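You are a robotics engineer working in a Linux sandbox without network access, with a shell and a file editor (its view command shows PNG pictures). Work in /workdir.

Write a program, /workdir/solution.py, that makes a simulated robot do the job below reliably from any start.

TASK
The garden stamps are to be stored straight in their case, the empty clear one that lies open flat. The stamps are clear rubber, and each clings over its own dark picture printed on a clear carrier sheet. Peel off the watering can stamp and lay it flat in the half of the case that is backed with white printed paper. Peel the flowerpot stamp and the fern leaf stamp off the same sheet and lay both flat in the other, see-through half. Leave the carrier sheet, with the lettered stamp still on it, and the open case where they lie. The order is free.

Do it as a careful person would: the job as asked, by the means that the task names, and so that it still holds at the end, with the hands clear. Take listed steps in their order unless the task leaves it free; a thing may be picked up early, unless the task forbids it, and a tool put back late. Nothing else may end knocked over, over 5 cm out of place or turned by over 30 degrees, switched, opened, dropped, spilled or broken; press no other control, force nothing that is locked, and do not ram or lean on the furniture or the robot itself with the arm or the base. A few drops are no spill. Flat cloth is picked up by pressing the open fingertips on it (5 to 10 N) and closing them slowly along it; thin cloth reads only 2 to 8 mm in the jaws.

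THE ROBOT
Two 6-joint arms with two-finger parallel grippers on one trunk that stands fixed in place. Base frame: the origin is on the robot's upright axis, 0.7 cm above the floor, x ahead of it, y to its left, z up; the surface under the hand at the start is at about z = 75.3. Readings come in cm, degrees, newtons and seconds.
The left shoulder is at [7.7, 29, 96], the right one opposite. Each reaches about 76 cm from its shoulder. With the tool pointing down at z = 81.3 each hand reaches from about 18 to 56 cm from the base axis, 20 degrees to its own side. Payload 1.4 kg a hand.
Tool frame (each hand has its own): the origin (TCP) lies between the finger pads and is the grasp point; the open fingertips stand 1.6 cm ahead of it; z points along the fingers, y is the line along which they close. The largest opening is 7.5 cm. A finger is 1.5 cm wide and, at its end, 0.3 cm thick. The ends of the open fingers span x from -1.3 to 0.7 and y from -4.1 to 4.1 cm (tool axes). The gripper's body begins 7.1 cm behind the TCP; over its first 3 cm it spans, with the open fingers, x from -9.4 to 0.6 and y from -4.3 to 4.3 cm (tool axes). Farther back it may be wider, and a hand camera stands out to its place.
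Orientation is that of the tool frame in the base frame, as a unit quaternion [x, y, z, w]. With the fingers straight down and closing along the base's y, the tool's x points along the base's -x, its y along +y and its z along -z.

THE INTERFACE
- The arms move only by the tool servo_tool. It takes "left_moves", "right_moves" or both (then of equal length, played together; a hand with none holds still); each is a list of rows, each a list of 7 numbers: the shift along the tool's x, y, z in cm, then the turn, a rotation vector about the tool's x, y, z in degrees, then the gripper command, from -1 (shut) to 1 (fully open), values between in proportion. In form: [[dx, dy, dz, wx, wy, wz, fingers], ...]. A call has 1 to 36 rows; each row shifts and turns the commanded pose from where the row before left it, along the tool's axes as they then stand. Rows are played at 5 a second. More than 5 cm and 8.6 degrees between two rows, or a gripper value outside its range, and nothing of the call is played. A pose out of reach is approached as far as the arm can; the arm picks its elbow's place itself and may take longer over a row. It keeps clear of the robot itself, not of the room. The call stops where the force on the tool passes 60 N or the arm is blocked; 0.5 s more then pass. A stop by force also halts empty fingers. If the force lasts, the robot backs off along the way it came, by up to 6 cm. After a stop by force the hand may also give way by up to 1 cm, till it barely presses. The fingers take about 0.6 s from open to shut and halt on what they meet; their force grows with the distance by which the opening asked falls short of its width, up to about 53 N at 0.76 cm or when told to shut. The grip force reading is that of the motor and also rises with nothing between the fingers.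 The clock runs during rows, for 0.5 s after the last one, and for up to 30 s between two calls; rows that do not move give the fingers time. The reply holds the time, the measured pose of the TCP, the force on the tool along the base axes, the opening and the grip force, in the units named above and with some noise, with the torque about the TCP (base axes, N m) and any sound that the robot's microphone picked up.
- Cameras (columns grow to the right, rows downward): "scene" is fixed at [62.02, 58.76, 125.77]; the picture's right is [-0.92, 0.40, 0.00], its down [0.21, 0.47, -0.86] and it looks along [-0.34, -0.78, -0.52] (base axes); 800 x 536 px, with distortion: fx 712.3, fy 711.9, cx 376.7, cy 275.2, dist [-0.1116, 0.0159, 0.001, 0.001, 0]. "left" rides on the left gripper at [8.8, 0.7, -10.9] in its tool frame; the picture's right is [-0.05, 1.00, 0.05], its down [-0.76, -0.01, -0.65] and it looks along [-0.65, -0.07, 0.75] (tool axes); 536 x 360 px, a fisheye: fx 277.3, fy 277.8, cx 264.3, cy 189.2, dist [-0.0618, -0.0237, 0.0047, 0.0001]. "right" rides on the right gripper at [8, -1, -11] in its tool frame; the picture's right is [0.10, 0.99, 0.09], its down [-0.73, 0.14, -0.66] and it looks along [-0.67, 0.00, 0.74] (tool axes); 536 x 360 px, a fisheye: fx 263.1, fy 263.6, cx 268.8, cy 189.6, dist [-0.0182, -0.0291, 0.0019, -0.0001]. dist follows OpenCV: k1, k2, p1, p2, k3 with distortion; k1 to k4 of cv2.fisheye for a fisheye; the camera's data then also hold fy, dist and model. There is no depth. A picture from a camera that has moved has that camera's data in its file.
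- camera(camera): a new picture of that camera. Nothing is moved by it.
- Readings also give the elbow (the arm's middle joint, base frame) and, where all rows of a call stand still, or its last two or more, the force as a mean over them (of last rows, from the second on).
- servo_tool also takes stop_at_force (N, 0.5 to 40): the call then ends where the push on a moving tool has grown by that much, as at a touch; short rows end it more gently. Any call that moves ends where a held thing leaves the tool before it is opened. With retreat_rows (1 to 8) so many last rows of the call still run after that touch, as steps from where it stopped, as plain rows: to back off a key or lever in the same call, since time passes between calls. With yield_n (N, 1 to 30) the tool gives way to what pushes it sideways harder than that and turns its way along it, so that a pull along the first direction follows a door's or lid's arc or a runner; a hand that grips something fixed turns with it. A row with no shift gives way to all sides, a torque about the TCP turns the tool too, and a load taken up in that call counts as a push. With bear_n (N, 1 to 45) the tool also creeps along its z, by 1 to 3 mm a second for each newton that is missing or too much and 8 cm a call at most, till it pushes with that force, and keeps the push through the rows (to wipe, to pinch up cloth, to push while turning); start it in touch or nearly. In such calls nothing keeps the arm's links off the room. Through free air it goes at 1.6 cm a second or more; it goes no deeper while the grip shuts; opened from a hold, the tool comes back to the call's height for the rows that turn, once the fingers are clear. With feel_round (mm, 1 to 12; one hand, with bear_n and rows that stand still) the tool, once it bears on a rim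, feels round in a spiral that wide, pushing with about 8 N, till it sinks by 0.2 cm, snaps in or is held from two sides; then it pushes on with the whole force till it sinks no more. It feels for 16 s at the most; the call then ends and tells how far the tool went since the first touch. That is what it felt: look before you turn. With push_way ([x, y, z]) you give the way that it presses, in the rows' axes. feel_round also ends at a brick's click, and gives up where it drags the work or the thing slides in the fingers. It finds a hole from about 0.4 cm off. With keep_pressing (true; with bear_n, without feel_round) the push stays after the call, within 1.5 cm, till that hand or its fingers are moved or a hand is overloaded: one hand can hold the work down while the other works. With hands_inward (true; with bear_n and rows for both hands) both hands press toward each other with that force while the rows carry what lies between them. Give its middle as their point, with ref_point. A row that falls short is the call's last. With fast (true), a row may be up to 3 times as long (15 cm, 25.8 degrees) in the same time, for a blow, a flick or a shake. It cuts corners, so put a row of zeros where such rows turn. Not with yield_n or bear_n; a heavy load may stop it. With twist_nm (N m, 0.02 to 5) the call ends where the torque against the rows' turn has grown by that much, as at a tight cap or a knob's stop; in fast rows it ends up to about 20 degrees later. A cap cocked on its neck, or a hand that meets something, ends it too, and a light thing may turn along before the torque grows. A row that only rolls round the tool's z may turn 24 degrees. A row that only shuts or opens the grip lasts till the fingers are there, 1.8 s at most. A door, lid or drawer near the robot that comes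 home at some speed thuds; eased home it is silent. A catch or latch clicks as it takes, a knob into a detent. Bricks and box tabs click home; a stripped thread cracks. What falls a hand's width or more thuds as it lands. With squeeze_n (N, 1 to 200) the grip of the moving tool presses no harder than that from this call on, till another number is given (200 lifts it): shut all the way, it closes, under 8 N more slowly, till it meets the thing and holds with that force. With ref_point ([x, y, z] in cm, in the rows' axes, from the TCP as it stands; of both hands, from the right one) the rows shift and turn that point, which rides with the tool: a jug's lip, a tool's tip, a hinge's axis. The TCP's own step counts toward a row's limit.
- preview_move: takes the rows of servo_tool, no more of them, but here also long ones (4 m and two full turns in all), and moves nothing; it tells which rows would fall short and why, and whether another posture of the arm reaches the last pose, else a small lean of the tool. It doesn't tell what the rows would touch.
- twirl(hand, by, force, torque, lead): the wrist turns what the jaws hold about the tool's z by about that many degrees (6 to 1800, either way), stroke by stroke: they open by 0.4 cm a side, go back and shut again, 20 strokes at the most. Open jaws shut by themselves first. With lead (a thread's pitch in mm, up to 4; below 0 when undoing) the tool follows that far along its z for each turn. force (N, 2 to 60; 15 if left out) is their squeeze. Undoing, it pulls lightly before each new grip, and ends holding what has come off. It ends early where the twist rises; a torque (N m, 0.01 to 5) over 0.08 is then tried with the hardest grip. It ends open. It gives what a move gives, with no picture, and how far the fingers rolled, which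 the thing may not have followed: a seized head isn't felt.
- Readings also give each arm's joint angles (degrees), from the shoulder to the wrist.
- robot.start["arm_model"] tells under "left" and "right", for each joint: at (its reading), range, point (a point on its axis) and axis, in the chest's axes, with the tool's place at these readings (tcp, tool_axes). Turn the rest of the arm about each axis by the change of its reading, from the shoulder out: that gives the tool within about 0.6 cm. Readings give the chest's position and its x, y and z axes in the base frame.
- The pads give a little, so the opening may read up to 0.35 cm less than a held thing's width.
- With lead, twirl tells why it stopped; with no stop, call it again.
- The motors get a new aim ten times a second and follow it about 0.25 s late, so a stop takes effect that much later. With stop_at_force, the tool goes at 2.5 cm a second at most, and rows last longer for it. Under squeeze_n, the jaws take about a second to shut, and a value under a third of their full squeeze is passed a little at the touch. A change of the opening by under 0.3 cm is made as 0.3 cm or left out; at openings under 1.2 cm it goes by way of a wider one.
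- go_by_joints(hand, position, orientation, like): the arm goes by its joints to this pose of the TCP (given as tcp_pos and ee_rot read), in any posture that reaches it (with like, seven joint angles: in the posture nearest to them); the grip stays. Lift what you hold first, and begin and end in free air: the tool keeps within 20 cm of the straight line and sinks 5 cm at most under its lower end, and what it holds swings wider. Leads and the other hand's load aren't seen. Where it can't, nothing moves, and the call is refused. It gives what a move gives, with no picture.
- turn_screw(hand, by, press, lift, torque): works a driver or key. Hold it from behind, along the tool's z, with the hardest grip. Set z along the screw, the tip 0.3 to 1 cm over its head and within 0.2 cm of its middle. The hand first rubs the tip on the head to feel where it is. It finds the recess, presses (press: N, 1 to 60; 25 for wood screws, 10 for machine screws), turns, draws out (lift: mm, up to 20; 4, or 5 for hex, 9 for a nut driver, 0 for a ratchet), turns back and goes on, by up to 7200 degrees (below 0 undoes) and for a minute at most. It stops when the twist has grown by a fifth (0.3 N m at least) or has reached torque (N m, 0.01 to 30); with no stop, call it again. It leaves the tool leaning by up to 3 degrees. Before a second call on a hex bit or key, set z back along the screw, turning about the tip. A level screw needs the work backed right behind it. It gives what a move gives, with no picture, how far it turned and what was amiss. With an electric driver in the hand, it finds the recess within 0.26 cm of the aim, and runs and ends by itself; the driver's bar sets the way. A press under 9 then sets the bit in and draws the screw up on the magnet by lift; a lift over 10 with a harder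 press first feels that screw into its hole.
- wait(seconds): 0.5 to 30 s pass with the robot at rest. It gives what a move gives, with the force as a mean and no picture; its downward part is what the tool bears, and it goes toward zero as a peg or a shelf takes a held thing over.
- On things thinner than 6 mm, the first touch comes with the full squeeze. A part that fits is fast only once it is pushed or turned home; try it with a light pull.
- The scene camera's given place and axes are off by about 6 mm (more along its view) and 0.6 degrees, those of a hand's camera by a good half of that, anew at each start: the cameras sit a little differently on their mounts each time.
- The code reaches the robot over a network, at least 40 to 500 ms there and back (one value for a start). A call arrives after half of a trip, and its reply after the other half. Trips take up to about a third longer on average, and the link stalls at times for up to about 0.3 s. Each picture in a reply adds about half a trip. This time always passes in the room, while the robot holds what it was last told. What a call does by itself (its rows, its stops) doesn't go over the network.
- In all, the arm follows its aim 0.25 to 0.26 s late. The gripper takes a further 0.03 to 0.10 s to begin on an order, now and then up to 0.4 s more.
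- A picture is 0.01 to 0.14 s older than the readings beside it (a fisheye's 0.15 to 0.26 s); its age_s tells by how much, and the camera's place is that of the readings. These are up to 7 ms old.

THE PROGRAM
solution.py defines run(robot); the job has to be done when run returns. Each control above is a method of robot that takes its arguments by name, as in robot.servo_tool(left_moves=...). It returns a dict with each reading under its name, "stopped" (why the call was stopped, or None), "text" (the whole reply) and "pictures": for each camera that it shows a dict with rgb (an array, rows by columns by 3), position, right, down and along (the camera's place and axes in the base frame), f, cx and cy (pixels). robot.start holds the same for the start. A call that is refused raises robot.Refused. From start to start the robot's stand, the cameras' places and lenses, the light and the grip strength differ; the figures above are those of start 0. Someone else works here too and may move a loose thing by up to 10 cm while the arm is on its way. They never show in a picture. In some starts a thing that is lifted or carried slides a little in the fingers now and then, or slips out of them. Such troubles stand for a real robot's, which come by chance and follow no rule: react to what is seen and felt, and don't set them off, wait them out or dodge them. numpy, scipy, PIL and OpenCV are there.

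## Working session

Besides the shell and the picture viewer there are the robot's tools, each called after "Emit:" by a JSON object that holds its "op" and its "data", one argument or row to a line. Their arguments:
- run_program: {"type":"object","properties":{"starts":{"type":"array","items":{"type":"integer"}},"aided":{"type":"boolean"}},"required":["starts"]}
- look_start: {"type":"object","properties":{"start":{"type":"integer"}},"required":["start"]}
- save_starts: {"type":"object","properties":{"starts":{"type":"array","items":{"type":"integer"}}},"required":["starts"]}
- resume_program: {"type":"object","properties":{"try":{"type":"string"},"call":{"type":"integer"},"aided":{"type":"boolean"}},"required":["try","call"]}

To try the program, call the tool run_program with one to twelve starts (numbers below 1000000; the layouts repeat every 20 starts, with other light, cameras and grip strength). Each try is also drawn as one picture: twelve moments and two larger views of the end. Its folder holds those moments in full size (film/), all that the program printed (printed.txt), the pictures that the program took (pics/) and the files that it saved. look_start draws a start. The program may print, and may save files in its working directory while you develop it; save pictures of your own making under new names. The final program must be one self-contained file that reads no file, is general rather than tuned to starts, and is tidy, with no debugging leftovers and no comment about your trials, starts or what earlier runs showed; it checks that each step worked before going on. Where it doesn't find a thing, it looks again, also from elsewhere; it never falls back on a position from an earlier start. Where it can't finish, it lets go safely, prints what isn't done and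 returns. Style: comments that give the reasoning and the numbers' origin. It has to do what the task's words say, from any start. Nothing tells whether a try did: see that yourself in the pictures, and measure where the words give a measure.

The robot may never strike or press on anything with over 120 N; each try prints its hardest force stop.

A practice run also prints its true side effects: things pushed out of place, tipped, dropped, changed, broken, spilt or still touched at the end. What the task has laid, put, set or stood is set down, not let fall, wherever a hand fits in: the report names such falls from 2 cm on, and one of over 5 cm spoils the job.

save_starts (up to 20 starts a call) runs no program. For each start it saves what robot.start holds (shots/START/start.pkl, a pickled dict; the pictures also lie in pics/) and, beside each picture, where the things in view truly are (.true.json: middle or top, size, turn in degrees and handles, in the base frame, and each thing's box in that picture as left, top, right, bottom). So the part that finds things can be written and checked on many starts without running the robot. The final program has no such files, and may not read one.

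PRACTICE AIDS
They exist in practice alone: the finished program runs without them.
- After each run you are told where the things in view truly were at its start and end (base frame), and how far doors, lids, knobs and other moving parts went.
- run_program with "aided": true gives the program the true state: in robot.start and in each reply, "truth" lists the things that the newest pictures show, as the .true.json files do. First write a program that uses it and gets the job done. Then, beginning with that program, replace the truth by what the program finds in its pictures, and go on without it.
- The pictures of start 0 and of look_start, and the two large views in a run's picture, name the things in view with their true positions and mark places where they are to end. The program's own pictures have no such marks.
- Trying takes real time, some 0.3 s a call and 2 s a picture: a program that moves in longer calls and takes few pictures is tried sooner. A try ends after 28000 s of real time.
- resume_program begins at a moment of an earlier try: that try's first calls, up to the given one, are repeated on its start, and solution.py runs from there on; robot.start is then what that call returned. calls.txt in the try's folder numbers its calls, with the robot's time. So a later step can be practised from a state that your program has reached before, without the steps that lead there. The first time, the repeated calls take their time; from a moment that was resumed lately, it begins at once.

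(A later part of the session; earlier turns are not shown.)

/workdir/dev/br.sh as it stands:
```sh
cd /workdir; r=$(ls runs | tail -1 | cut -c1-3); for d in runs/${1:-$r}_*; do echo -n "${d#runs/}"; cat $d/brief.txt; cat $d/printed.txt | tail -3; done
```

```bash
sh /workdir/dev/br.sh
```

```text
018_start13
0 fern: cal0.09 | r14 n11 x-0.08 w5.78 gave8 z0.2-1.4 S@29 0.54(2.8,-4.1,-8) case0.56 lay z0.1-0.4 C@44 0.57(3.7,-7.9,-0) S@46 0.51(-5.0,-9.5,-72) case0.40 case0.56 C@50 0.37(10.3,2.8,176) C@52 0.50(3.6,-7.8,-0) 
52 pot: | r14 n12 x0.10 w3.04 gave6 z0.1-1.4 S@79 0.51(1.3,-4.5,16) lay z0.1-0.5 C@94 0.62(3.6,-7.8,-168) DONE pot(-20.4,-7.6) y0 t2 z0.1-0.5 sh-0.1,-0.3,0.1 
94 can: cal0.06 | l14 n13 x0.16 w3.36 gave6 z0.0-1.7 S@123 0.32(-0.9,5.0,-0) lay z0.1-0.4 C@138 0.63(-0.2,8.0,-0) DONE can(-16.9,7.8) y0 t0 z0.1-0.4 sh-0.1,-0.4,0.1 
END t0 z0.1-0.4 t2 z0.1-0.5 t0 z0.1-0.4 case 0.0,0.0,0.0 
 Not done: the fern leaf stamp, because it has left its print and is nowhere to be seen.
018_start16
0 fern: cal0.04 | l34 n10 x0.00 w5.52 gave12 z-0.1-1.9 S@32 0.52(2.0,-4.4,-0) lay z0.1-0.4 C@49 0.76(2.4,-7.0,-176) DONE fern(-15.9,-7.4) y3 t0 z0.1-0.4 sh0.0,-0.1,0.1 
49 pot: | l24 n9 x-0.18 w3.04 gave6 z0.1-1.5 S@73 0.24(-4.7,-7.4,32) lay z0.1-0.5 C@91 0.81(-2.4,-7.0,-0) DONE pot(-21.0,-7.3) y0 t1 z0.1-0.5 sh0.0,0.0,0.1 
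91 can: | l14 n9 x-0.18 w3.37 gave6 z0.0-1.7 S@115 0.44(-0.9,5.0,40) lay z0.1-0.5 C@130 0.67(-0.8,7.2,-0) DONE can(-17.6,6.8) y-1 t0 z0.1-0.5 sh-0.1,0.0,0.1 
END t0 z0.1-0.4 t1 z0.1-0.5 t0 z0.1-0.5 case 0.0,0.0,0.0 
 018_start17
0 fern: cal0.06 | r42 n31 x-0.04 w5.52 gave10 z0.3-1.9 S@51 0.36(2.0,-4.4,-0) lay z0.1-0.4 C@67 0.73(3.4,-7.7,8) DONE fern(-14.9,-7.8) y3 t0 z0.1-0.4 sh0.1,-0.4,0.1 
67 pot: | r30 n12 x-0.07 w3.02 gave6 z0.2-1.5 S@94 0.20(1.1,-6.0,-24) lay z0.1-0.4 C@110 0.80(-2.7,-7.9,-0) DONE pot(-21.0,-7.9) y4 t0 z0.1-0.4 sh0.1,-0.4,0.1 
110 can: cal0.09 | l32 n12 x-0.21 w3.31 gave6 z-0.1-1.8 S@138 0.43(-0.8,4.7,8) lay z0.1-1.0 C@154 0.71(1.4,8.2,8) DONE can(-14.9,7.2) y5 t6 z0.1-1.0 sh-1.1,-0.2,0.1 
END t0 z0.1-0.4 t0 z0.1-0.4 t6 z0.1-1.0 case 0.0,-0.2,0.0 
 018_start5
0 fern: cal0.05 | r14 n22 x-0.17 w5.5 gave13 z0.0-0.6 S@45 0.72(2.0,-4.4,-0) S@52 0.79(2.0,-4.4,-0) | r14 n12 x0.00 w5.5 HELD13 z0.1-0.4 S@88 0.78(2.0,-4.4,-0) | r14 n11 x-0.09 w5.5 HELD13 z0.1-0.4 S@123 0.79(2.0,-4.4,-0) | r14 n11 x0.09 w5.79 gave3 z0.1-0.4 S@141 0.76(2.0,-4.4,-0) S@150 0.77(2.0,-4.4,-0) | r14 n12 x-0.05 w5.5 HELD13 z0.2-0.6 S@185 0.79(2.0,-4.4,-0) | r14 n11 x-0.02 w5.54 HELD13 z0.2-0.6 S@220 0.68(2.0,-4.4,-0) | r14 n12 x0.06 w4.83 gave5 z0.2-0.5 S@241 0.81(2.0,-4.4,-0) S@249 0.70(2.0,-4.4,-0) 
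249 pot: | r14 n11 x0.01 w3.33 gave2 z0.2-0.5 S@271 0.44(0.3,-6.9,-24) lay z0.1-0.5 C@285 0.78(-2.4,-7.7,-0) DONE pot(-19.1,-4.1) y4 t1 z0.1-0.5 sh-1.6,-3.5,0.2 
285 can: | r14 n12 x0.00 w3.36 gave6 z0.0-1.8 S@312 0.47(-0.9,5.0,-0) lay z0.1-0.4 C@328 0.57(-0.1,7.0,8) S@330 0.62(-0.9,5.0,-0) | r14 n15 x0.15 w2.59? HELD4 z0.1-0.4 S@356 0.55(-0.9,5.0,-0) case0.54 C@358 0.32(11.9,-3.5,88) C@360 0.57(0.0,7.1,8) C@362 0.53(-0.1,7.0,8) 
END t0 z0.2-0.5 t1 z0.1-0.5 t0 z0.1-0.4 case 0.0,0.0,0.0 
 Not done: the fern leaf stamp, because it does not stay in the fingers.
Not done: the watering can stamp, because it has left its print and is nowhere to be seen.
```

```bash
cd /workdir && wc -l src/*.py dev/hook.py && cat src/a_geometry.py src/b_things.py
```

```text
   60 src/a_geometry.py
   95 src/b_things.py
  233 src/c_vision.py
  207 src/d_hand.py
  309 src/e_job.py
   86 dev/hook.py
  990 total
from typing import Callable, NamedTuple

import cv2
import numpy as np
from numpy.linalg import inv, norm
from scipy.optimize import least_squares, lsq_linear
from scipy.spatial.transform import Rotation


class Trouble(Exception):
    """The job can't go on; the text says why."""


# ------------------------------------------------------------------------------ geometry

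def turn(vector):
    return Rotation.from_rotvec(vector, degrees=True).as_matrix()


def turn_vector(matrix):
    return Rotation.from_matrix(matrix).as_rotvec(degrees=True)


def pose(position=(0, 0, 0), rotation=np.eye(3)):
    result = np.eye(4)
    result[:3, :3], result[:3, 3] = rotation, position
    return result


def level(position, yaw):
    return pose(position, turn([0, 0, yaw]))


def yaw_of(frame):
    return np.degrees(np.arctan2(-frame[0, 1], frame[1, 1]))


def raised(frame, height):
    return pose([0, 0, height]) @ frame


def apply(frame, points):
    return np.asarray(points) @ frame[:3, :3].T + frame[:3, 3]


def grid(half_x, half_y, step):
    """Points of the plane z = 0 round the origin; rows run along x, columns along y."""
    rows, columns = round(half_x / step), round(half_y / step)
    x, y = np.mgrid[-rows:rows + 1, -columns:columns + 1] * step
    return np.dstack([x, y, 0 * x])


def blur(image, sigma):
    return cv2.GaussianBlur(np.float32(image), (0, 0), sigma)


def disc(size):
    return cv2.getStructuringElement(cv2.MORPH_ELLIPSE, (size, size))


# ------------------------------------------------------------------- what the things look like
# Shapes are distance functions, negative inside. Their measures are those of the printed
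# pictures, the sheet and the case in rectified top views.

def box(x, y, half_x, half_y):
    return np.maximum(abs(x) - half_x, abs(y) - half_y)


def oval(x, y, long, short, degrees):
    c, s = np.cos(np.radians(degrees)), np.sin(np.radians(degrees))
    return (np.hypot((x * c + y * s) / long, (y * c - x * s) / short) - 1) * short


def stroke(x, y, x0, y0, x1, y1, radius):
    dx, dy = x1 - x0, y1 - y0
    t = np.clip(((x - x0) * dx + (y - y0) * dy) / (dx * dx + dy * dy), 0, 1)
    return np.hypot(x - x0 - t * dx, y - y0 - t * dy) - radius


def pot_print(x, y):
    return np.minimum(box(x, y + 0.32, 1.12 + 0.17 * y, 1.03), box(x, y - 1.09, 1.44, 0.29))


def fern_print(x, y):
    leaves = [oval(abs(x) - 0.49, y + 1.83 - 0.7 * i, 0.525, 0.245, 35) for i in range(6)]
    return np.min(leaves + [oval(x, y - 2.1, 0.53, 0.25, 90), box(x, y + 2.3, 0.04, 0.3)], axis=0)


def fern_outline(x, y):
    return np.minimum(fern_print(x, y), box(x, y, 0.85, 1.85))


def can_outline(x, y):
    spout, rose = stroke(x, y, 1.18, -0.92, 3.25, 1.36, 0.19), oval(x - 3.25, y - 1.36, 0.52, 0.22, -41)
    return np.min([box(x, y, 1.44, 1.53), np.hypot(x + 1.4, y - 0.1) - 0.99, spout, rose], axis=0)


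def can_print(x, y):
    heart = oval(abs(x) - 0.12, y - 0.03, 0.58, 0.36, 44)
    hoops = np.minimum(box(x, y + 1.06, 1.44, 0.04), box(x, y - 0.99, 1.44, 0.04))
    inside_handle = np.maximum(np.hypot(x + 1.4, y - 0.1) - 0.78, x + 1.44)
    return np.max([can_outline(x, y), -heart, -hoops, -inside_handle], axis=0)


class Stamp(NamedTuple):
    name: str
    picture: Callable  # its dark print
    outline: Callable  # the print without its holes; the rubber stands out by RUBBER_MARGIN
    home: tuple        # where it clings, in the sheet's frame
    widths: tuple      # between the jaws, along its y and along its x
    grip: float        # where along its x it is pinched for peeling
    slim: bool         # whether the jaws meet it only at two narrow points
    spot: tuple        # where it goes, in the case's frame


RUBBER_MARGIN = 0.12
# The case's frame: origin midway between the trays, x along the spine, y toward the white half.
CASE_HALF = (9.35, 14.0)
TRAY_HALF = (9.1, 6.2)
TRAY_Y = 7.45
# The fern goes first: it lies farthest, so for it the hand's camera hangs lowest over the case.
STAMPS = [
    Stamp('fern leaf', fern_print, fern_outline, (2.05, -4.43), (5.45, 2.0), 0.0, True, (3.5, -TRAY_Y)),
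    Stamp('flowerpot', pot_print, pot_print, (-2.2, -5.83), (3.0, 2.5), -0.7, False, (-3.0, -TRAY_Y)),
    Stamp('watering can', can_print, can_outline, (-0.9, 5.0), (3.3, 4.0), -0.9, False, (-1.0, TRAY_Y)),
]

# The sheet's frame: origin in its middle, x from the pot toward the fern, y toward the can.
SHEET_HALF = (4.6, 8.8)
PIXEL = 0.025  # cm per pixel of the sheet's drawing, finer than any camera sees it
EDGE_ZONE = len(STAMPS) + 1


def draw_sheet():
    """The sheet's log brightness, the zone round each print and its edge, and what is drawn at all."""
    x, y, _ = np.moveaxis(grid(6.5, 10.5, PIXEL), -1, 0)
    prints = [stamp.picture(x - stamp.home[0], y - stamp.home[1]) < 0 for stamp in STAMPS]
    edge = box(x, y, *SHEET_HALF)
    shade = -0.85 * sum(prints) + 0.25 * (abs(edge) < 0.05)
    zone = np.uint8(EDGE_ZONE * (abs(edge) < 0.3))
    for number, inked in enumerate(prints, 1):
        zone[cv2.dilate(np.uint8(inked), np.ones((49, 49))) > 0] = number
    lettering = box(x, y - 0.6, 3.1, 1.1)
    return blur(shade, 1.5), zone, np.uint8((edge < 0.3) & (lettering > 0))


SHADE, ZONE, DRAWN = draw_sheet()
SOFT_SHADE = blur(SHADE, 10)


def look_up(drawing, points, how=cv2.INTER_NEAREST):
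    at = points[..., 1::-1] / PIXEL + np.array(drawing.shape[::-1]) // 2
    return cv2.remap(drawing, np.float32(at), None, how)
```

```bash
cd /workdir && cat src/c_vision.py
```

```text
# ------------------------------------------------------------------------------ seeing

class View:
    """A picture with its lens. `camera` is always the camera's pose in the frame of the points."""

    def __init__(self, picture):
        rgb = np.float32(picture['rgb']) + 4
        self.grey = rgb.mean(axis=2)
        # In logarithms, contrasts depend neither on the light's strength nor on its colour.
        self.log, self.warmth = np.log(self.grey), np.log(rgb[..., :2].mean(axis=2) / rgb[..., 2])
        axes = np.array([picture['right'], picture['down'], picture['along']]).T
        self.pose = pose(picture['position'], Rotation.from_matrix(axes).as_matrix())
        self.fisheye = picture['model'] == 'fisheye'
        self.dist = np.float64(picture['dist'])
        self.focal = np.array([picture['f'], picture['fy']])
        self.centre = np.array([picture['cx'], picture['cy']])
        rows, columns = self.grey.shape
        self.offsets = np.dstack(np.meshgrid(np.arange(columns), np.arange(rows))) - self.centre
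        # `free` marks the usable pixels; a fisheye's corners are black.
        self.free = np.uint8(norm(self.offsets, axis=2) < (columns / 2 - 15 if self.fisheye else np.inf))

    def pixels(self, points, camera):
        x, y, z = np.moveaxis(apply(inv(camera), points), -1, 0)
        k, r = self.dist, np.hypot(x, y) + 1e-9
        # The lens polynomials fold back far outside the picture, so the angle is capped out there.
        angle = np.minimum(np.arctan2(r, z), 1.3 if self.fisheye else 0.9)
        if self.fisheye:
            s = angle * np.polyval([*k[::-1], 1], angle ** 2) / r
            u, v = x * s, y * s
        else:
            x, y, r2 = x * np.tan(angle) / r, y * np.tan(angle) / r, np.tan(angle) ** 2
            s = np.polyval([k[4], k[1], k[0], 1], r2)
            u = x * s + 2 * k[2] * x * y + k[3] * (r2 + 2 * x * x)
            v = y * s + 2 * k[3] * x * y + k[2] * (r2 + 2 * y * y)
        return np.stack([u, v], axis=-1) * self.focal + self.centre

    def rays(self, window):
        spots = self.offsets[window] / self.focal
        undistort = cv2.fisheye.undistortPoints if self.fisheye else cv2.undistortPoints
        flat = undistort(spots.reshape(-1, 1, 2), np.eye(3), self.dist).reshape(spots.shape)
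        return np.dstack([flat, np.ones(flat.shape[:2])])

    def top_view(self, image, points, camera):
        """`image` at a grid of points, and which of them the picture shows."""
        at = np.float32(self.pixels(points, camera))
        shown = cv2.remap(np.float32(self.free), at, None, cv2.INTER_LINEAR) > 0.99
        return cv2.remap(blur(image, 0.7), at, None, cv2.INTER_LINEAR, borderMode=cv2.BORDER_REPLICATE), shown

    def hide(self, corners, camera):
        """Marks a convex block as in the way. Its edges bend in a fisheye, hence the midpoints."""
        corners = np.asarray(corners)
        points = (corners[:, None] + corners[None]).reshape(-1, 3) / 2
        cv2.fillConvexPoly(self.free, cv2.convexHull(np.int32(self.pixels(points, camera))), 0)


def correlate(image, shown, pattern, window, grain):
    """Normalised correlation of `pattern`, within `window`, with the shown part of `image`.

    `grain` is a contrast too faint to count, which keeps plain surfaces from matching. What is
    hidden lowers the score, so a sliver at the picture's border can't win.
    """
    def total(values, weights):
        return cv2.filter2D(np.float32(values * shown), -1, np.float32(weights * window), borderType=cv2.BORDER_CONSTANT)

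    pattern = pattern - pattern[window].mean()
    count, first = total(1, 1) + 1, total(image, 1)
    spread = np.maximum(total(image ** 2, 1) - first ** 2 / count, 0) + grain ** 2 * window.sum()
    return (total(image, pattern) - first * total(1, pattern) / count) / np.sqrt(spread) / norm(pattern[window])


def best_places(score, places, around, yaws):
    """The best of `places` for each yaw, best first. `score` maps the turned grid `around` to a score map."""
    found = []
    for yaw in yaws:
        scores = score(around @ turn([0, 0, yaw]))
        best = np.unravel_index(scores.argmax(), scores.shape)
        found.append((float(scores[best]), level(places[best], yaw)))
    return sorted(found, key=lambda item: -item[0])


def search_sheet(view, camera, reach, yaws):
    """Rough poses of the sheet within `reach` of the origin, from its pattern of small dark patches."""
    places = grid(reach + 8, reach + 8, 0.25)
    top, shown = view.top_view(view.log, places, camera)
    dark = blur(np.maximum(-cv2.morphologyEx(top, cv2.MORPH_BLACKHAT, np.ones((15, 15))), -0.9) * shown, 1)

    def score(points):
        window = (box(points[..., 0], points[..., 1], 4.4, 8.2) < 0) & (look_up(DRAWN, points) > 0)
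        return correlate(dark, shown, look_up(SOFT_SHADE, points), window, 0.055)

    return best_places(score, places, grid(9, 9, 0.25), yaws)


def fit_sheet(view, camera, tilt_known=False):
    """Refines the camera's pose in the sheet's frame till the drawn sheet covers the seen one.

    Returns the correlation of the prints and the pose. It is a Gauss-Newton fit on band-passed
    pictures, coarse to fine; each zone gets its own contrast, as a stamp pales its print.
    """
    first, match = camera, 0.0
    tilt_weight = 100 if tilt_known else 0.05
    prior = np.diag([0.1, 0.1, 0.1, tilt_weight, tilt_weight, 0.01])  # 1 / (expected error)^2
    for sigma in (6, 3, 1.2) if view.fisheye else (3, 1.2):
        fine = sigma < 2
        outline = np.maximum(view.pixels(grid(5.5, 9.9, 1.1).reshape(-1, 3), camera), 0).astype(int)
        (u0, v0), (u1, v1) = outline.min(axis=0), outline.max(axis=0)
        window = np.s_[v0:v1, u0:u1]
        if min(view.log[window].shape) < 12:
            return 0.0, camera
        rays = view.rays(window)
        for _ in range(8):
            turned = rays @ camera[:3, :3].T
            hits = camera[:3, 3] + turned * camera[2, 3] / np.maximum(-turned[..., 2:], 0.02)
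            valid = look_up(DRAWN, hits) * view.free[window]
            zone = look_up(ZONE, hits) * valid
            use = (zone > 0) & ((zone != EDGE_ZONE) | fine)
            if use.sum() < 300:
                return 0.0, camera
            near, wide = blur(valid, sigma) + 1e-4, blur(valid, 3 * sigma) + 1e-4
            seen, drawn = (blur(image * valid, sigma) / near - blur(image * valid, 3 * sigma) / wide
                           for image in (view.log[window], blur(look_up(SHADE, hits, cv2.INTER_LINEAR), 0.7)))
            slope = np.stack(np.gradient(drawn)[::-1], axis=-1)[use]
            seen, drawn, zone, hits = seen[use], drawn[use], zone[use], hits[use]
            contrast = np.clip(np.bincount(zone, seen * drawn) / (np.bincount(zone, drawn ** 2) + 1e-6), 0.3, 2)[zone]
            drawn, slope = drawn * contrast, slope * contrast[:, None]
            prints = zone != EDGE_ZONE
            match = float(seen[prints] @ drawn[prints] / (norm(seen[prints]) * norm(drawn[prints]) + 1e-9))

            here = view.pixels(hits, camera)
            jacobian = np.stack([((here - view.pixels(hits, pose(d[:3], turn(d[3:])) @ camera)) * slope).sum(axis=1)
                                 for d in 0.01 * np.eye(6)], axis=1) / 0.01
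            misfit = seen - drawn
            # Outliers (glints, shadows) count less, and pixels blurred together count as one.
            weight = 1 / (1 + (misfit / (0.04 if fine else 0.1)) ** 2)
            weight /= 4 * np.pi * sigma ** 2 * max(np.mean(misfit ** 2), 0.02 ** 2)
            moved = camera @ inv(first)
            step = np.linalg.solve(jacobian.T @ (jacobian * weight[:, None]) + prior,
                                   jacobian.T @ (weight * misfit) - prior @ np.r_[moved[:3, 3], turn_vector(moved[:3, :3])])
            camera = pose(step[:3], turn(step[3:])) @ camera
            if abs(step * [5, 5, 5, 1, 1, 1]).max() < 0.02 * sigma ** 2:
                break
    return match, camera


def search_case(view, camera, reach, yaws):
    """Score and pose of the case: white paper beside a bare half with a thin bright rim.

    Both have to match, since loose white card looks like the paper but has no rim next to it.
    """
    places = grid(reach + 15, reach + 15, 0.3)
    top, shown = view.top_view(view.log, places, camera)
    lines = blur(np.minimum(cv2.morphologyEx(top, cv2.MORPH_TOPHAT, np.ones((5, 5))), 0.3), 1)

    def score(points):
        x, y = points[..., 0], points[..., 1]
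        rim = box(x, y, *CASE_HALF)
        paper_match = correlate(top - top.mean(), shown, 1.0 * ((rim < 0) & (y > -0.5)), rim < 2, 0.1)
        rim_match = correlate(lines, shown, np.exp(-(rim / 0.5) ** 2), (rim < 2) & (y < -2), 0.01)
        return np.sqrt(np.maximum(paper_match, 0) * np.maximum(rim_match, 0))

    return best_places(score, places, grid(19.5, 19.5, 0.3), yaws)[0]


# Clear rubber shows in two ways: its edges that face the camera shine as thin lines, and it lays
# a beige haze on what is under it. These are the changes that the haze makes, in logarithms.
HAZE_ON_INK = 0.3     # brightness
HAZE_ON_MAT = 0.04    # warmth
HAZE_ON_PAPER = 0.02  # warmth
CELL = 0.1            # cm per pixel of the top views in which rubber is sought


def rubber_clues(view, camera, places):
    """Top views of brightness, warmth and thin bright lines, and where they are seen steeply enough."""
    top, shown = view.top_view(view.log, places, camera)
    warmth, _ = view.top_view(view.warmth, places, camera)
    lines = np.minimum(cv2.morphologyEx(top, cv2.MORPH_TOPHAT, disc(7)), 0.15)
    return top, warmth, lines, shown & (camera[2, 3] > 0.3 * norm(camera[:3, 3] - places, axis=2))


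def match_rubber(stamp, camera, places, lines, haze, yaws):
    """Score and pose of `stamp`. `lines` and `haze` (1 under rubber) are each an image and where it holds."""
    toward_camera = camera[:2, 3] - places.mean(axis=(0, 1))[:2]

    def score(points):
        edge = stamp.outline(points[..., 0], points[..., 1]) - RUBBER_MARGIN
        facing = np.dstack(np.gradient(edge, CELL)) @ toward_camera / norm(toward_camera)
        shine = np.exp(-(edge / 0.16) ** 2) * np.clip(0.5 + 1.5 * facing, 0, 1)
        matches = correlate(*lines, shine, edge < 0.8, 0.008), correlate(*haze, 1.0 * (edge < 0), edge < 0.8, 0.25)
        return norm(np.maximum(matches, 0), axis=0)

    return best_places(score, places, grid(4.8, 4.8, CELL), yaws)[0]


def search_round_sheet(stamp, before, now, reach, yaws):
    """Score and pose of `stamp` in the sheet's frame, from what has changed since it clung at home.

    `before` and `now` are a view and its camera each, from about the same place.
    """
    offsets = grid(reach + 4, reach + 4, CELL)
    places = offsets + [*stamp.home, 0]
    old_top, old_warmth, old_lines, old_shown = rubber_clues(*before, places)
    top, warmth, lines, shown = rubber_clues(*now, places)
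    shown &= old_shown
    ink = look_up(SOFT_SHADE, places) / SHADE.min()
    blank = shown & (ink < 0.1)

    def change(difference, sigma):
        """What isn't shared by the blank surroundings, as a shadow or the exposure would be."""
        return blur((difference - blur(difference * blank, sigma) / (blur(blank, sigma) + 1e-4)) * shown, 2)

    haze = np.where(blank, change(np.clip(warmth - old_warmth, -0.08, 0.08), 40) / HAZE_ON_MAT,
                    change(top - old_top, 10) / HAZE_ON_INK / np.maximum(ink, 0.3))
    haze = np.clip(haze + (stamp.outline(offsets[..., 0], offsets[..., 1]) < RUBBER_MARGIN), -0.3, 1.3)
    new_lines = blur(np.maximum(lines - cv2.dilate(old_lines, disc(5)), 0), 1)
    return match_rubber(stamp, now[1], places, (new_lines, shown), (haze, blank | shown & (ink > 0.3)), yaws)


def search_round_case(stamp, view, camera, centre, taken):
    """Score and pose of `stamp` near `centre`, in the case's frame. `taken` lists other things: pose, shape."""
    places = grid(9, 9, CELL) + [*centre, 0.1]
    _, warmth, lines, shown = rubber_clues(view, camera, places)
    for frame, shape in taken:
        shown &= shape(*np.moveaxis(apply(inv(frame), places), -1, 0)[:2]) > 1
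    tray = box(places[..., 0], places[..., 1] - TRAY_Y, *TRAY_HALF)
    paper = shown & (tray < -0.7)
    haze = blur(warmth - np.median(warmth[paper]), 1) / HAZE_ON_PAPER if paper.any() else 0 * warmth
    # Lines that run straight along the case for 7 cm are its rims and hinges.
    thick = cv2.dilate(lines, disc(7))
    rims = np.maximum(*(cv2.morphologyEx(thick, cv2.MORPH_OPEN, np.ones(size)) for size in ((71, 1), (1, 71))))
    return match_rubber(stamp, camera, places, (blur(lines, 1), shown & (rims < 0.05) & (tray > 0)), (haze, paper),
                        range(0, 360, 8))
```

```bash
cd /workdir && cat src/d_hand.py
```

```text
# ------------------------------------------------------------------------------ the hands

# The nib is the fingertips' corner on the camera's side (tool frame). It is their lowest point
# when they lean away from the robot, so all poses of a hand are poses of its nib.
NIB = np.array([0.6, 0.0, 1.6])
WIDE_OPEN = 7.5


def stance(position, yaw, lean):
    """The nib's pose with the fingers closing across the heading `yaw` and leaning along it."""
    return pose(position, turn([0, 0, yaw]) @ turn([0, 180 - lean, 0]))


def gripper_blocks(width, margin=0.25):
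    """Convex blocks, in the nib's frame, that cover the fingers and the gripper's body."""
    sections = [(margin, 1.2, 0.25), (-2.4, 2.6, 0.6), (-6.5, 6.5, 2.4), (-8.7, 10, 2.4)]  # z, breadth, thickness
    for side in (1, -1):
        for pair in zip(sections, sections[1:]):
            yield [(x, side * (width / 2 + y), z) for z, breadth, thickness in pair
                   for x in (margin, -breadth - margin) for y in (-margin, thickness + margin)]
    yield [(x, y, z) for x in (0.3, -10.5) for y in (-5, 5) for z in (-8, -12)]


def fit_fingers(view, mount, width):
    """Shifts the camera's mount till drawn fingertips cover the seen ones. Returns misfit and mount."""
    def silhouette(shift, side, pixels):
        sections = ((0, (0, -1.08), (0.035, 0.3)), (-2.4, (0.06, -3.3), (0.035, 0.69)))
        wedge = [(x, side * (width / 2 + y), z) for z, xs, ys in sections for x in xs for y in ys]
        corners = view.pixels(wedge, pose(shift) @ mount)
        hull = corners[cv2.convexHull(np.float32(corners), returnPoints=False)[:, 0]]
        sides = np.roll(hull, -1, axis=0) - hull
        normals = sides[:, ::-1] * [1, -1] / norm(sides, axis=1)[:, None]
        outside = (pixels @ normals.T - (hull * normals).sum(axis=1)).max(axis=-1)
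        return cv2.GaussianBlur(np.clip(0.5 - outside, 0, 1), (0, 0), 0.9)

    def misfit(shift):
        errors = []
        for side, pixels in patches:
            grey, inside = view.grey[pixels[..., 1], pixels[..., 0]].ravel(), silhouette(shift, side, pixels).ravel()
            ramp = (pixels - pixels.mean(axis=(0, 1))).reshape(-1, 2)  # the background may shade off
            terms = np.c_[inside, 1 - inside, (1 - inside)[:, None] * ramp]
            levels = np.linalg.lstsq(terms, grey, rcond=None)[0]
            errors.append((terms @ levels - grey) / max(levels[1] - levels[0], 1))
        return np.concatenate(errors)

    tips = np.array([[0, width / 2, 0], [0, -width / 2, 0]])
    seen, patches = view.pixels(tips, mount), []
    for side, tip in zip((1, -1), seen):  # each dark tip is sought within 25 pixels, some 1.3 cm
        u, v = np.int32(tip.round())
        pixels = np.dstack(np.meshgrid(np.arange(u - 16, u + 17), np.arange(v - 8, v + 22)))
        scores = cv2.matchTemplate(view.grey[v - 33:v + 47, u - 41:u + 42],
                                   -np.float32(silhouette(np.zeros(3), side, pixels)), cv2.TM_CCOEFF_NORMED)
        offset = np.array(cv2.minMaxLoc(scores)[3]) - 25
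        tip += offset
        patches.append((side, pixels + offset))
    rough = least_squares(lambda shift: (view.pixels(tips, pose(shift) @ mount) - seen).ravel(), np.zeros(3)).x
    fit = least_squares(misfit, rough, loss='soft_l1', f_scale=0.1, max_nfev=20)
    return float(fit.fun.std()), pose(fit.x) @ mount


class Arm:
    """One arm's kinematics and springiness."""
    JOINTS = [0, 1, 3, 4, 5, 6]  # the third of the seven readings is a fixed joint
    STIFFNESS = np.array([8000, 8000, 8000, 1000, 1000, 1000])  # N cm per radian: torque over lag

    def __init__(self, start, side):
        model = start['arm_model'][side]
        chest = pose(start['chest position'], np.array(start['chest axes']).T)
        self.zero = np.array(model['at'])[self.JOINTS]
        self.points = apply(chest, model['point'])[self.JOINTS]
        self.axes = np.array(model['axis'])[self.JOINTS] @ chest[:3, :3].T
        self.nib = chest @ pose(model['tcp'], np.array(model['tool_axes']).T) @ pose(NIB)
        self.low, self.high = (np.array(model['range'])[self.JOINTS] + [3, -3]).T
        self.low[2] = 22  # the elbow is straight at 14 degrees

    def forward(self, angles):
        """The nib's pose and its Jacobian."""
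        frame, points, axes = np.eye(4), [], []
        for point, axis, rotation in zip(self.points, self.axes, turn(self.axes * (angles - self.zero)[:, None])):
            points.append(apply(frame, point))
            axes.append(frame[:3, :3] @ axis)
            frame = frame @ pose(point - rotation @ point, rotation)
        nib = frame @ self.nib
        return nib, np.vstack([np.cross(axes, nib[:3, 3] - points).T, np.transpose(axes)])

    def solve(self, target, angles=(30, 50, 70, 40, 90, 0)):
        """The allowed angles that come nearest to `target`."""
        angles, weight = np.float64(angles), np.array([1, 1, 1, 20, 20, 20])  # 20 cm: the hand's length
        for _ in range(30):
            nib, jacobian = self.forward(angles)
            error = np.r_[target[:3, 3] - nib[:3, 3], np.radians(turn_vector(target[:3, :3] @ nib[:3, :3].T))]
            room = np.radians(np.clip([self.low - angles, self.high - angles], -20, 20))
            step = np.degrees(lsq_linear(jacobian * weight[:, None], error * weight, tuple(room), 'bvls').x)
            angles = angles + step
            if abs(step).max() < 0.05:
                break
        return angles

    def reaches(self, target):
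        """Whether `target` leaves every joint some room for corrections."""
        angles = self.solve(target)
        return min((angles - self.low).min(), (self.high - angles).min()) > 4

    def straining(self, held, force, moment=(0, 0, 0)):
        """The aim that makes the nib, held at `held`, exert just this force and moment.

        Simply aiming lower would also push sideways, and drag the light mat along.
        """
        angles = self.solve(held)
        torques = self.forward(angles)[1].T @ np.r_[force, moment]
        return self.forward(angles + np.degrees(torques / self.STIFFNESS))[0]


class Hand:
    """One gripper. `aim` is its commanded pose, `read` the motors' reading, `nib` where it truly is."""

    def __init__(self, robot, side, hands):
        self.robot, self.side, self.hands = robot, side, hands
        self.arm = Arm(robot.start, side)
        self.note(robot.start)
        self.aim, self.opening = self.read, WIDE_OPEN
        self.mount = self.given_mount = inv(self.read) @ View(robot.start['pictures'][side]).pose
        self.twist = np.eye(3)  # the reading's error of tilt, in the tool's axes

    def note(self, reply):
        rotation = Rotation.from_quat(reply[f'{self.side}_ee_rot']).as_matrix()
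        self.read = pose(reply[f'{self.side}_tcp_pos'], rotation) @ pose(NIB)
        self.width = reply[f'{self.side}_gripper_width']
        # A stop, or a pose that the robot can't take, changes what it holds as commanded.
        if 'commanded pose is now' in reply['text'] or f'{self.side} hand out of reach' in reply['text']:
            self.aim = self.read

    @property
    def nib(self):
        return self.read @ pose(rotation=self.twist)

    @property
    def camera(self):
        return self.nib @ self.mount

    def as_read(self, target):
        return target @ pose(rotation=self.twist.T)

    def send(self, aim, pace=2.5, swing=6, rest=0, **options):
        """Moves the aim straight to `aim`, by `pace` cm and `swing` degrees a row, within the arm's reach."""
        way, spin = aim[:3, 3] - self.aim[:3, 3], turn_vector(self.aim[:3, :3].T @ aim[:3, :3])
        count = int(np.clip(np.ceil(max(norm(way) / pace, norm(spin) / swing)), 1, 36 - rest))
        fingers = float(np.clip(2 * self.opening / WIDE_OPEN - 1, -1, 1))
        rows, last, angles = [], self.aim, self.arm.solve(self.aim)
        for share in np.arange(1, count + 1) / count:
            angles = self.arm.solve(pose(self.aim[:3, 3] + share * way, self.aim[:3, :3] @ turn(share * spin)), angles)
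            here = self.arm.forward(angles)[0]
            step = pose(NIB) @ inv(last) @ here @ pose(-NIB)
            rows.append([*step[:3, 3].tolist(), *turn_vector(step[:3, :3]).tolist(), fingers])
            last = here
        reply = self.robot.servo_tool(**{f'{self.side}_moves': rows + rest * [[0] * 6 + [fingers]]}, **options)
        self.aim = last
        for hand in self.hands:
            hand.note(reply)
        return reply

    def go(self, target, **how):
        return self.send(self.as_read(target), **how)

    def nudge(self, way, spin=(0, 0, 0), **how):
        return self.send(pose(self.aim[:3, 3] + way, turn(spin) @ self.aim[:3, :3]), **how)

    def set_fingers(self, opening, rest=1, **options):
        self.opening = opening
        self.send(self.aim, rest=rest, **options)

    def look(self):
        view = View(self.robot.camera(camera=self.side)['pictures'][self.side])
        self.read = view.pose @ inv(self.given_mount)
        for block in gripper_blocks(self.width):
            view.hide(block, self.mount)
        return view

    def least_lean(self, position, yaw, least=14):
        """The least lean at which the hand can work at `position`, or None.

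        Leaning lengthens the reach; past 48 degrees the hand's camera would meet the desk.
        """
        for lean in range(least, 49, 2):
            if all(self.arm.reaches(self.as_read(raised(stance(position, yaw, lean), z))) for z in (-1.5, 3.5)):
                return lean
        return None

    def touch_down(self, target):
        """Sinks onto the surface at `target`, steering out the joints' lag. Returns the miss.

        The force reading is mostly friction, so the touch is known by the nib no longer following.
        """
        stalled = 0
        for _ in range(30):
            error, height = target[:3, 3] - self.nib[:3, 3], self.read[2, 3]
            spin = turn_vector(target[:3, :3] @ self.nib[:3, :3].T)
            gain = 0.6 if error[2] < -0.35 else 0  # steering in touch would drag the work
            drop = 0.6 if error[2] < -1.5 else 0.4
            self.nudge([*(gain * error[:2]), -drop], 0.7 * gain * spin, pace=0.12, swing=0.5)
            stalled = stalled + drop if height - self.read[2, 3] < 0.3 * drop and error[2] > -0.6 else 0
            # Joint friction alone can hold the nib back for up to 1 cm of aim.
            if stalled > (0.3 if error[2] > -0.15 else 1.1):
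                break
        return self.nib[:3, 3] - target[:3, 3]
```

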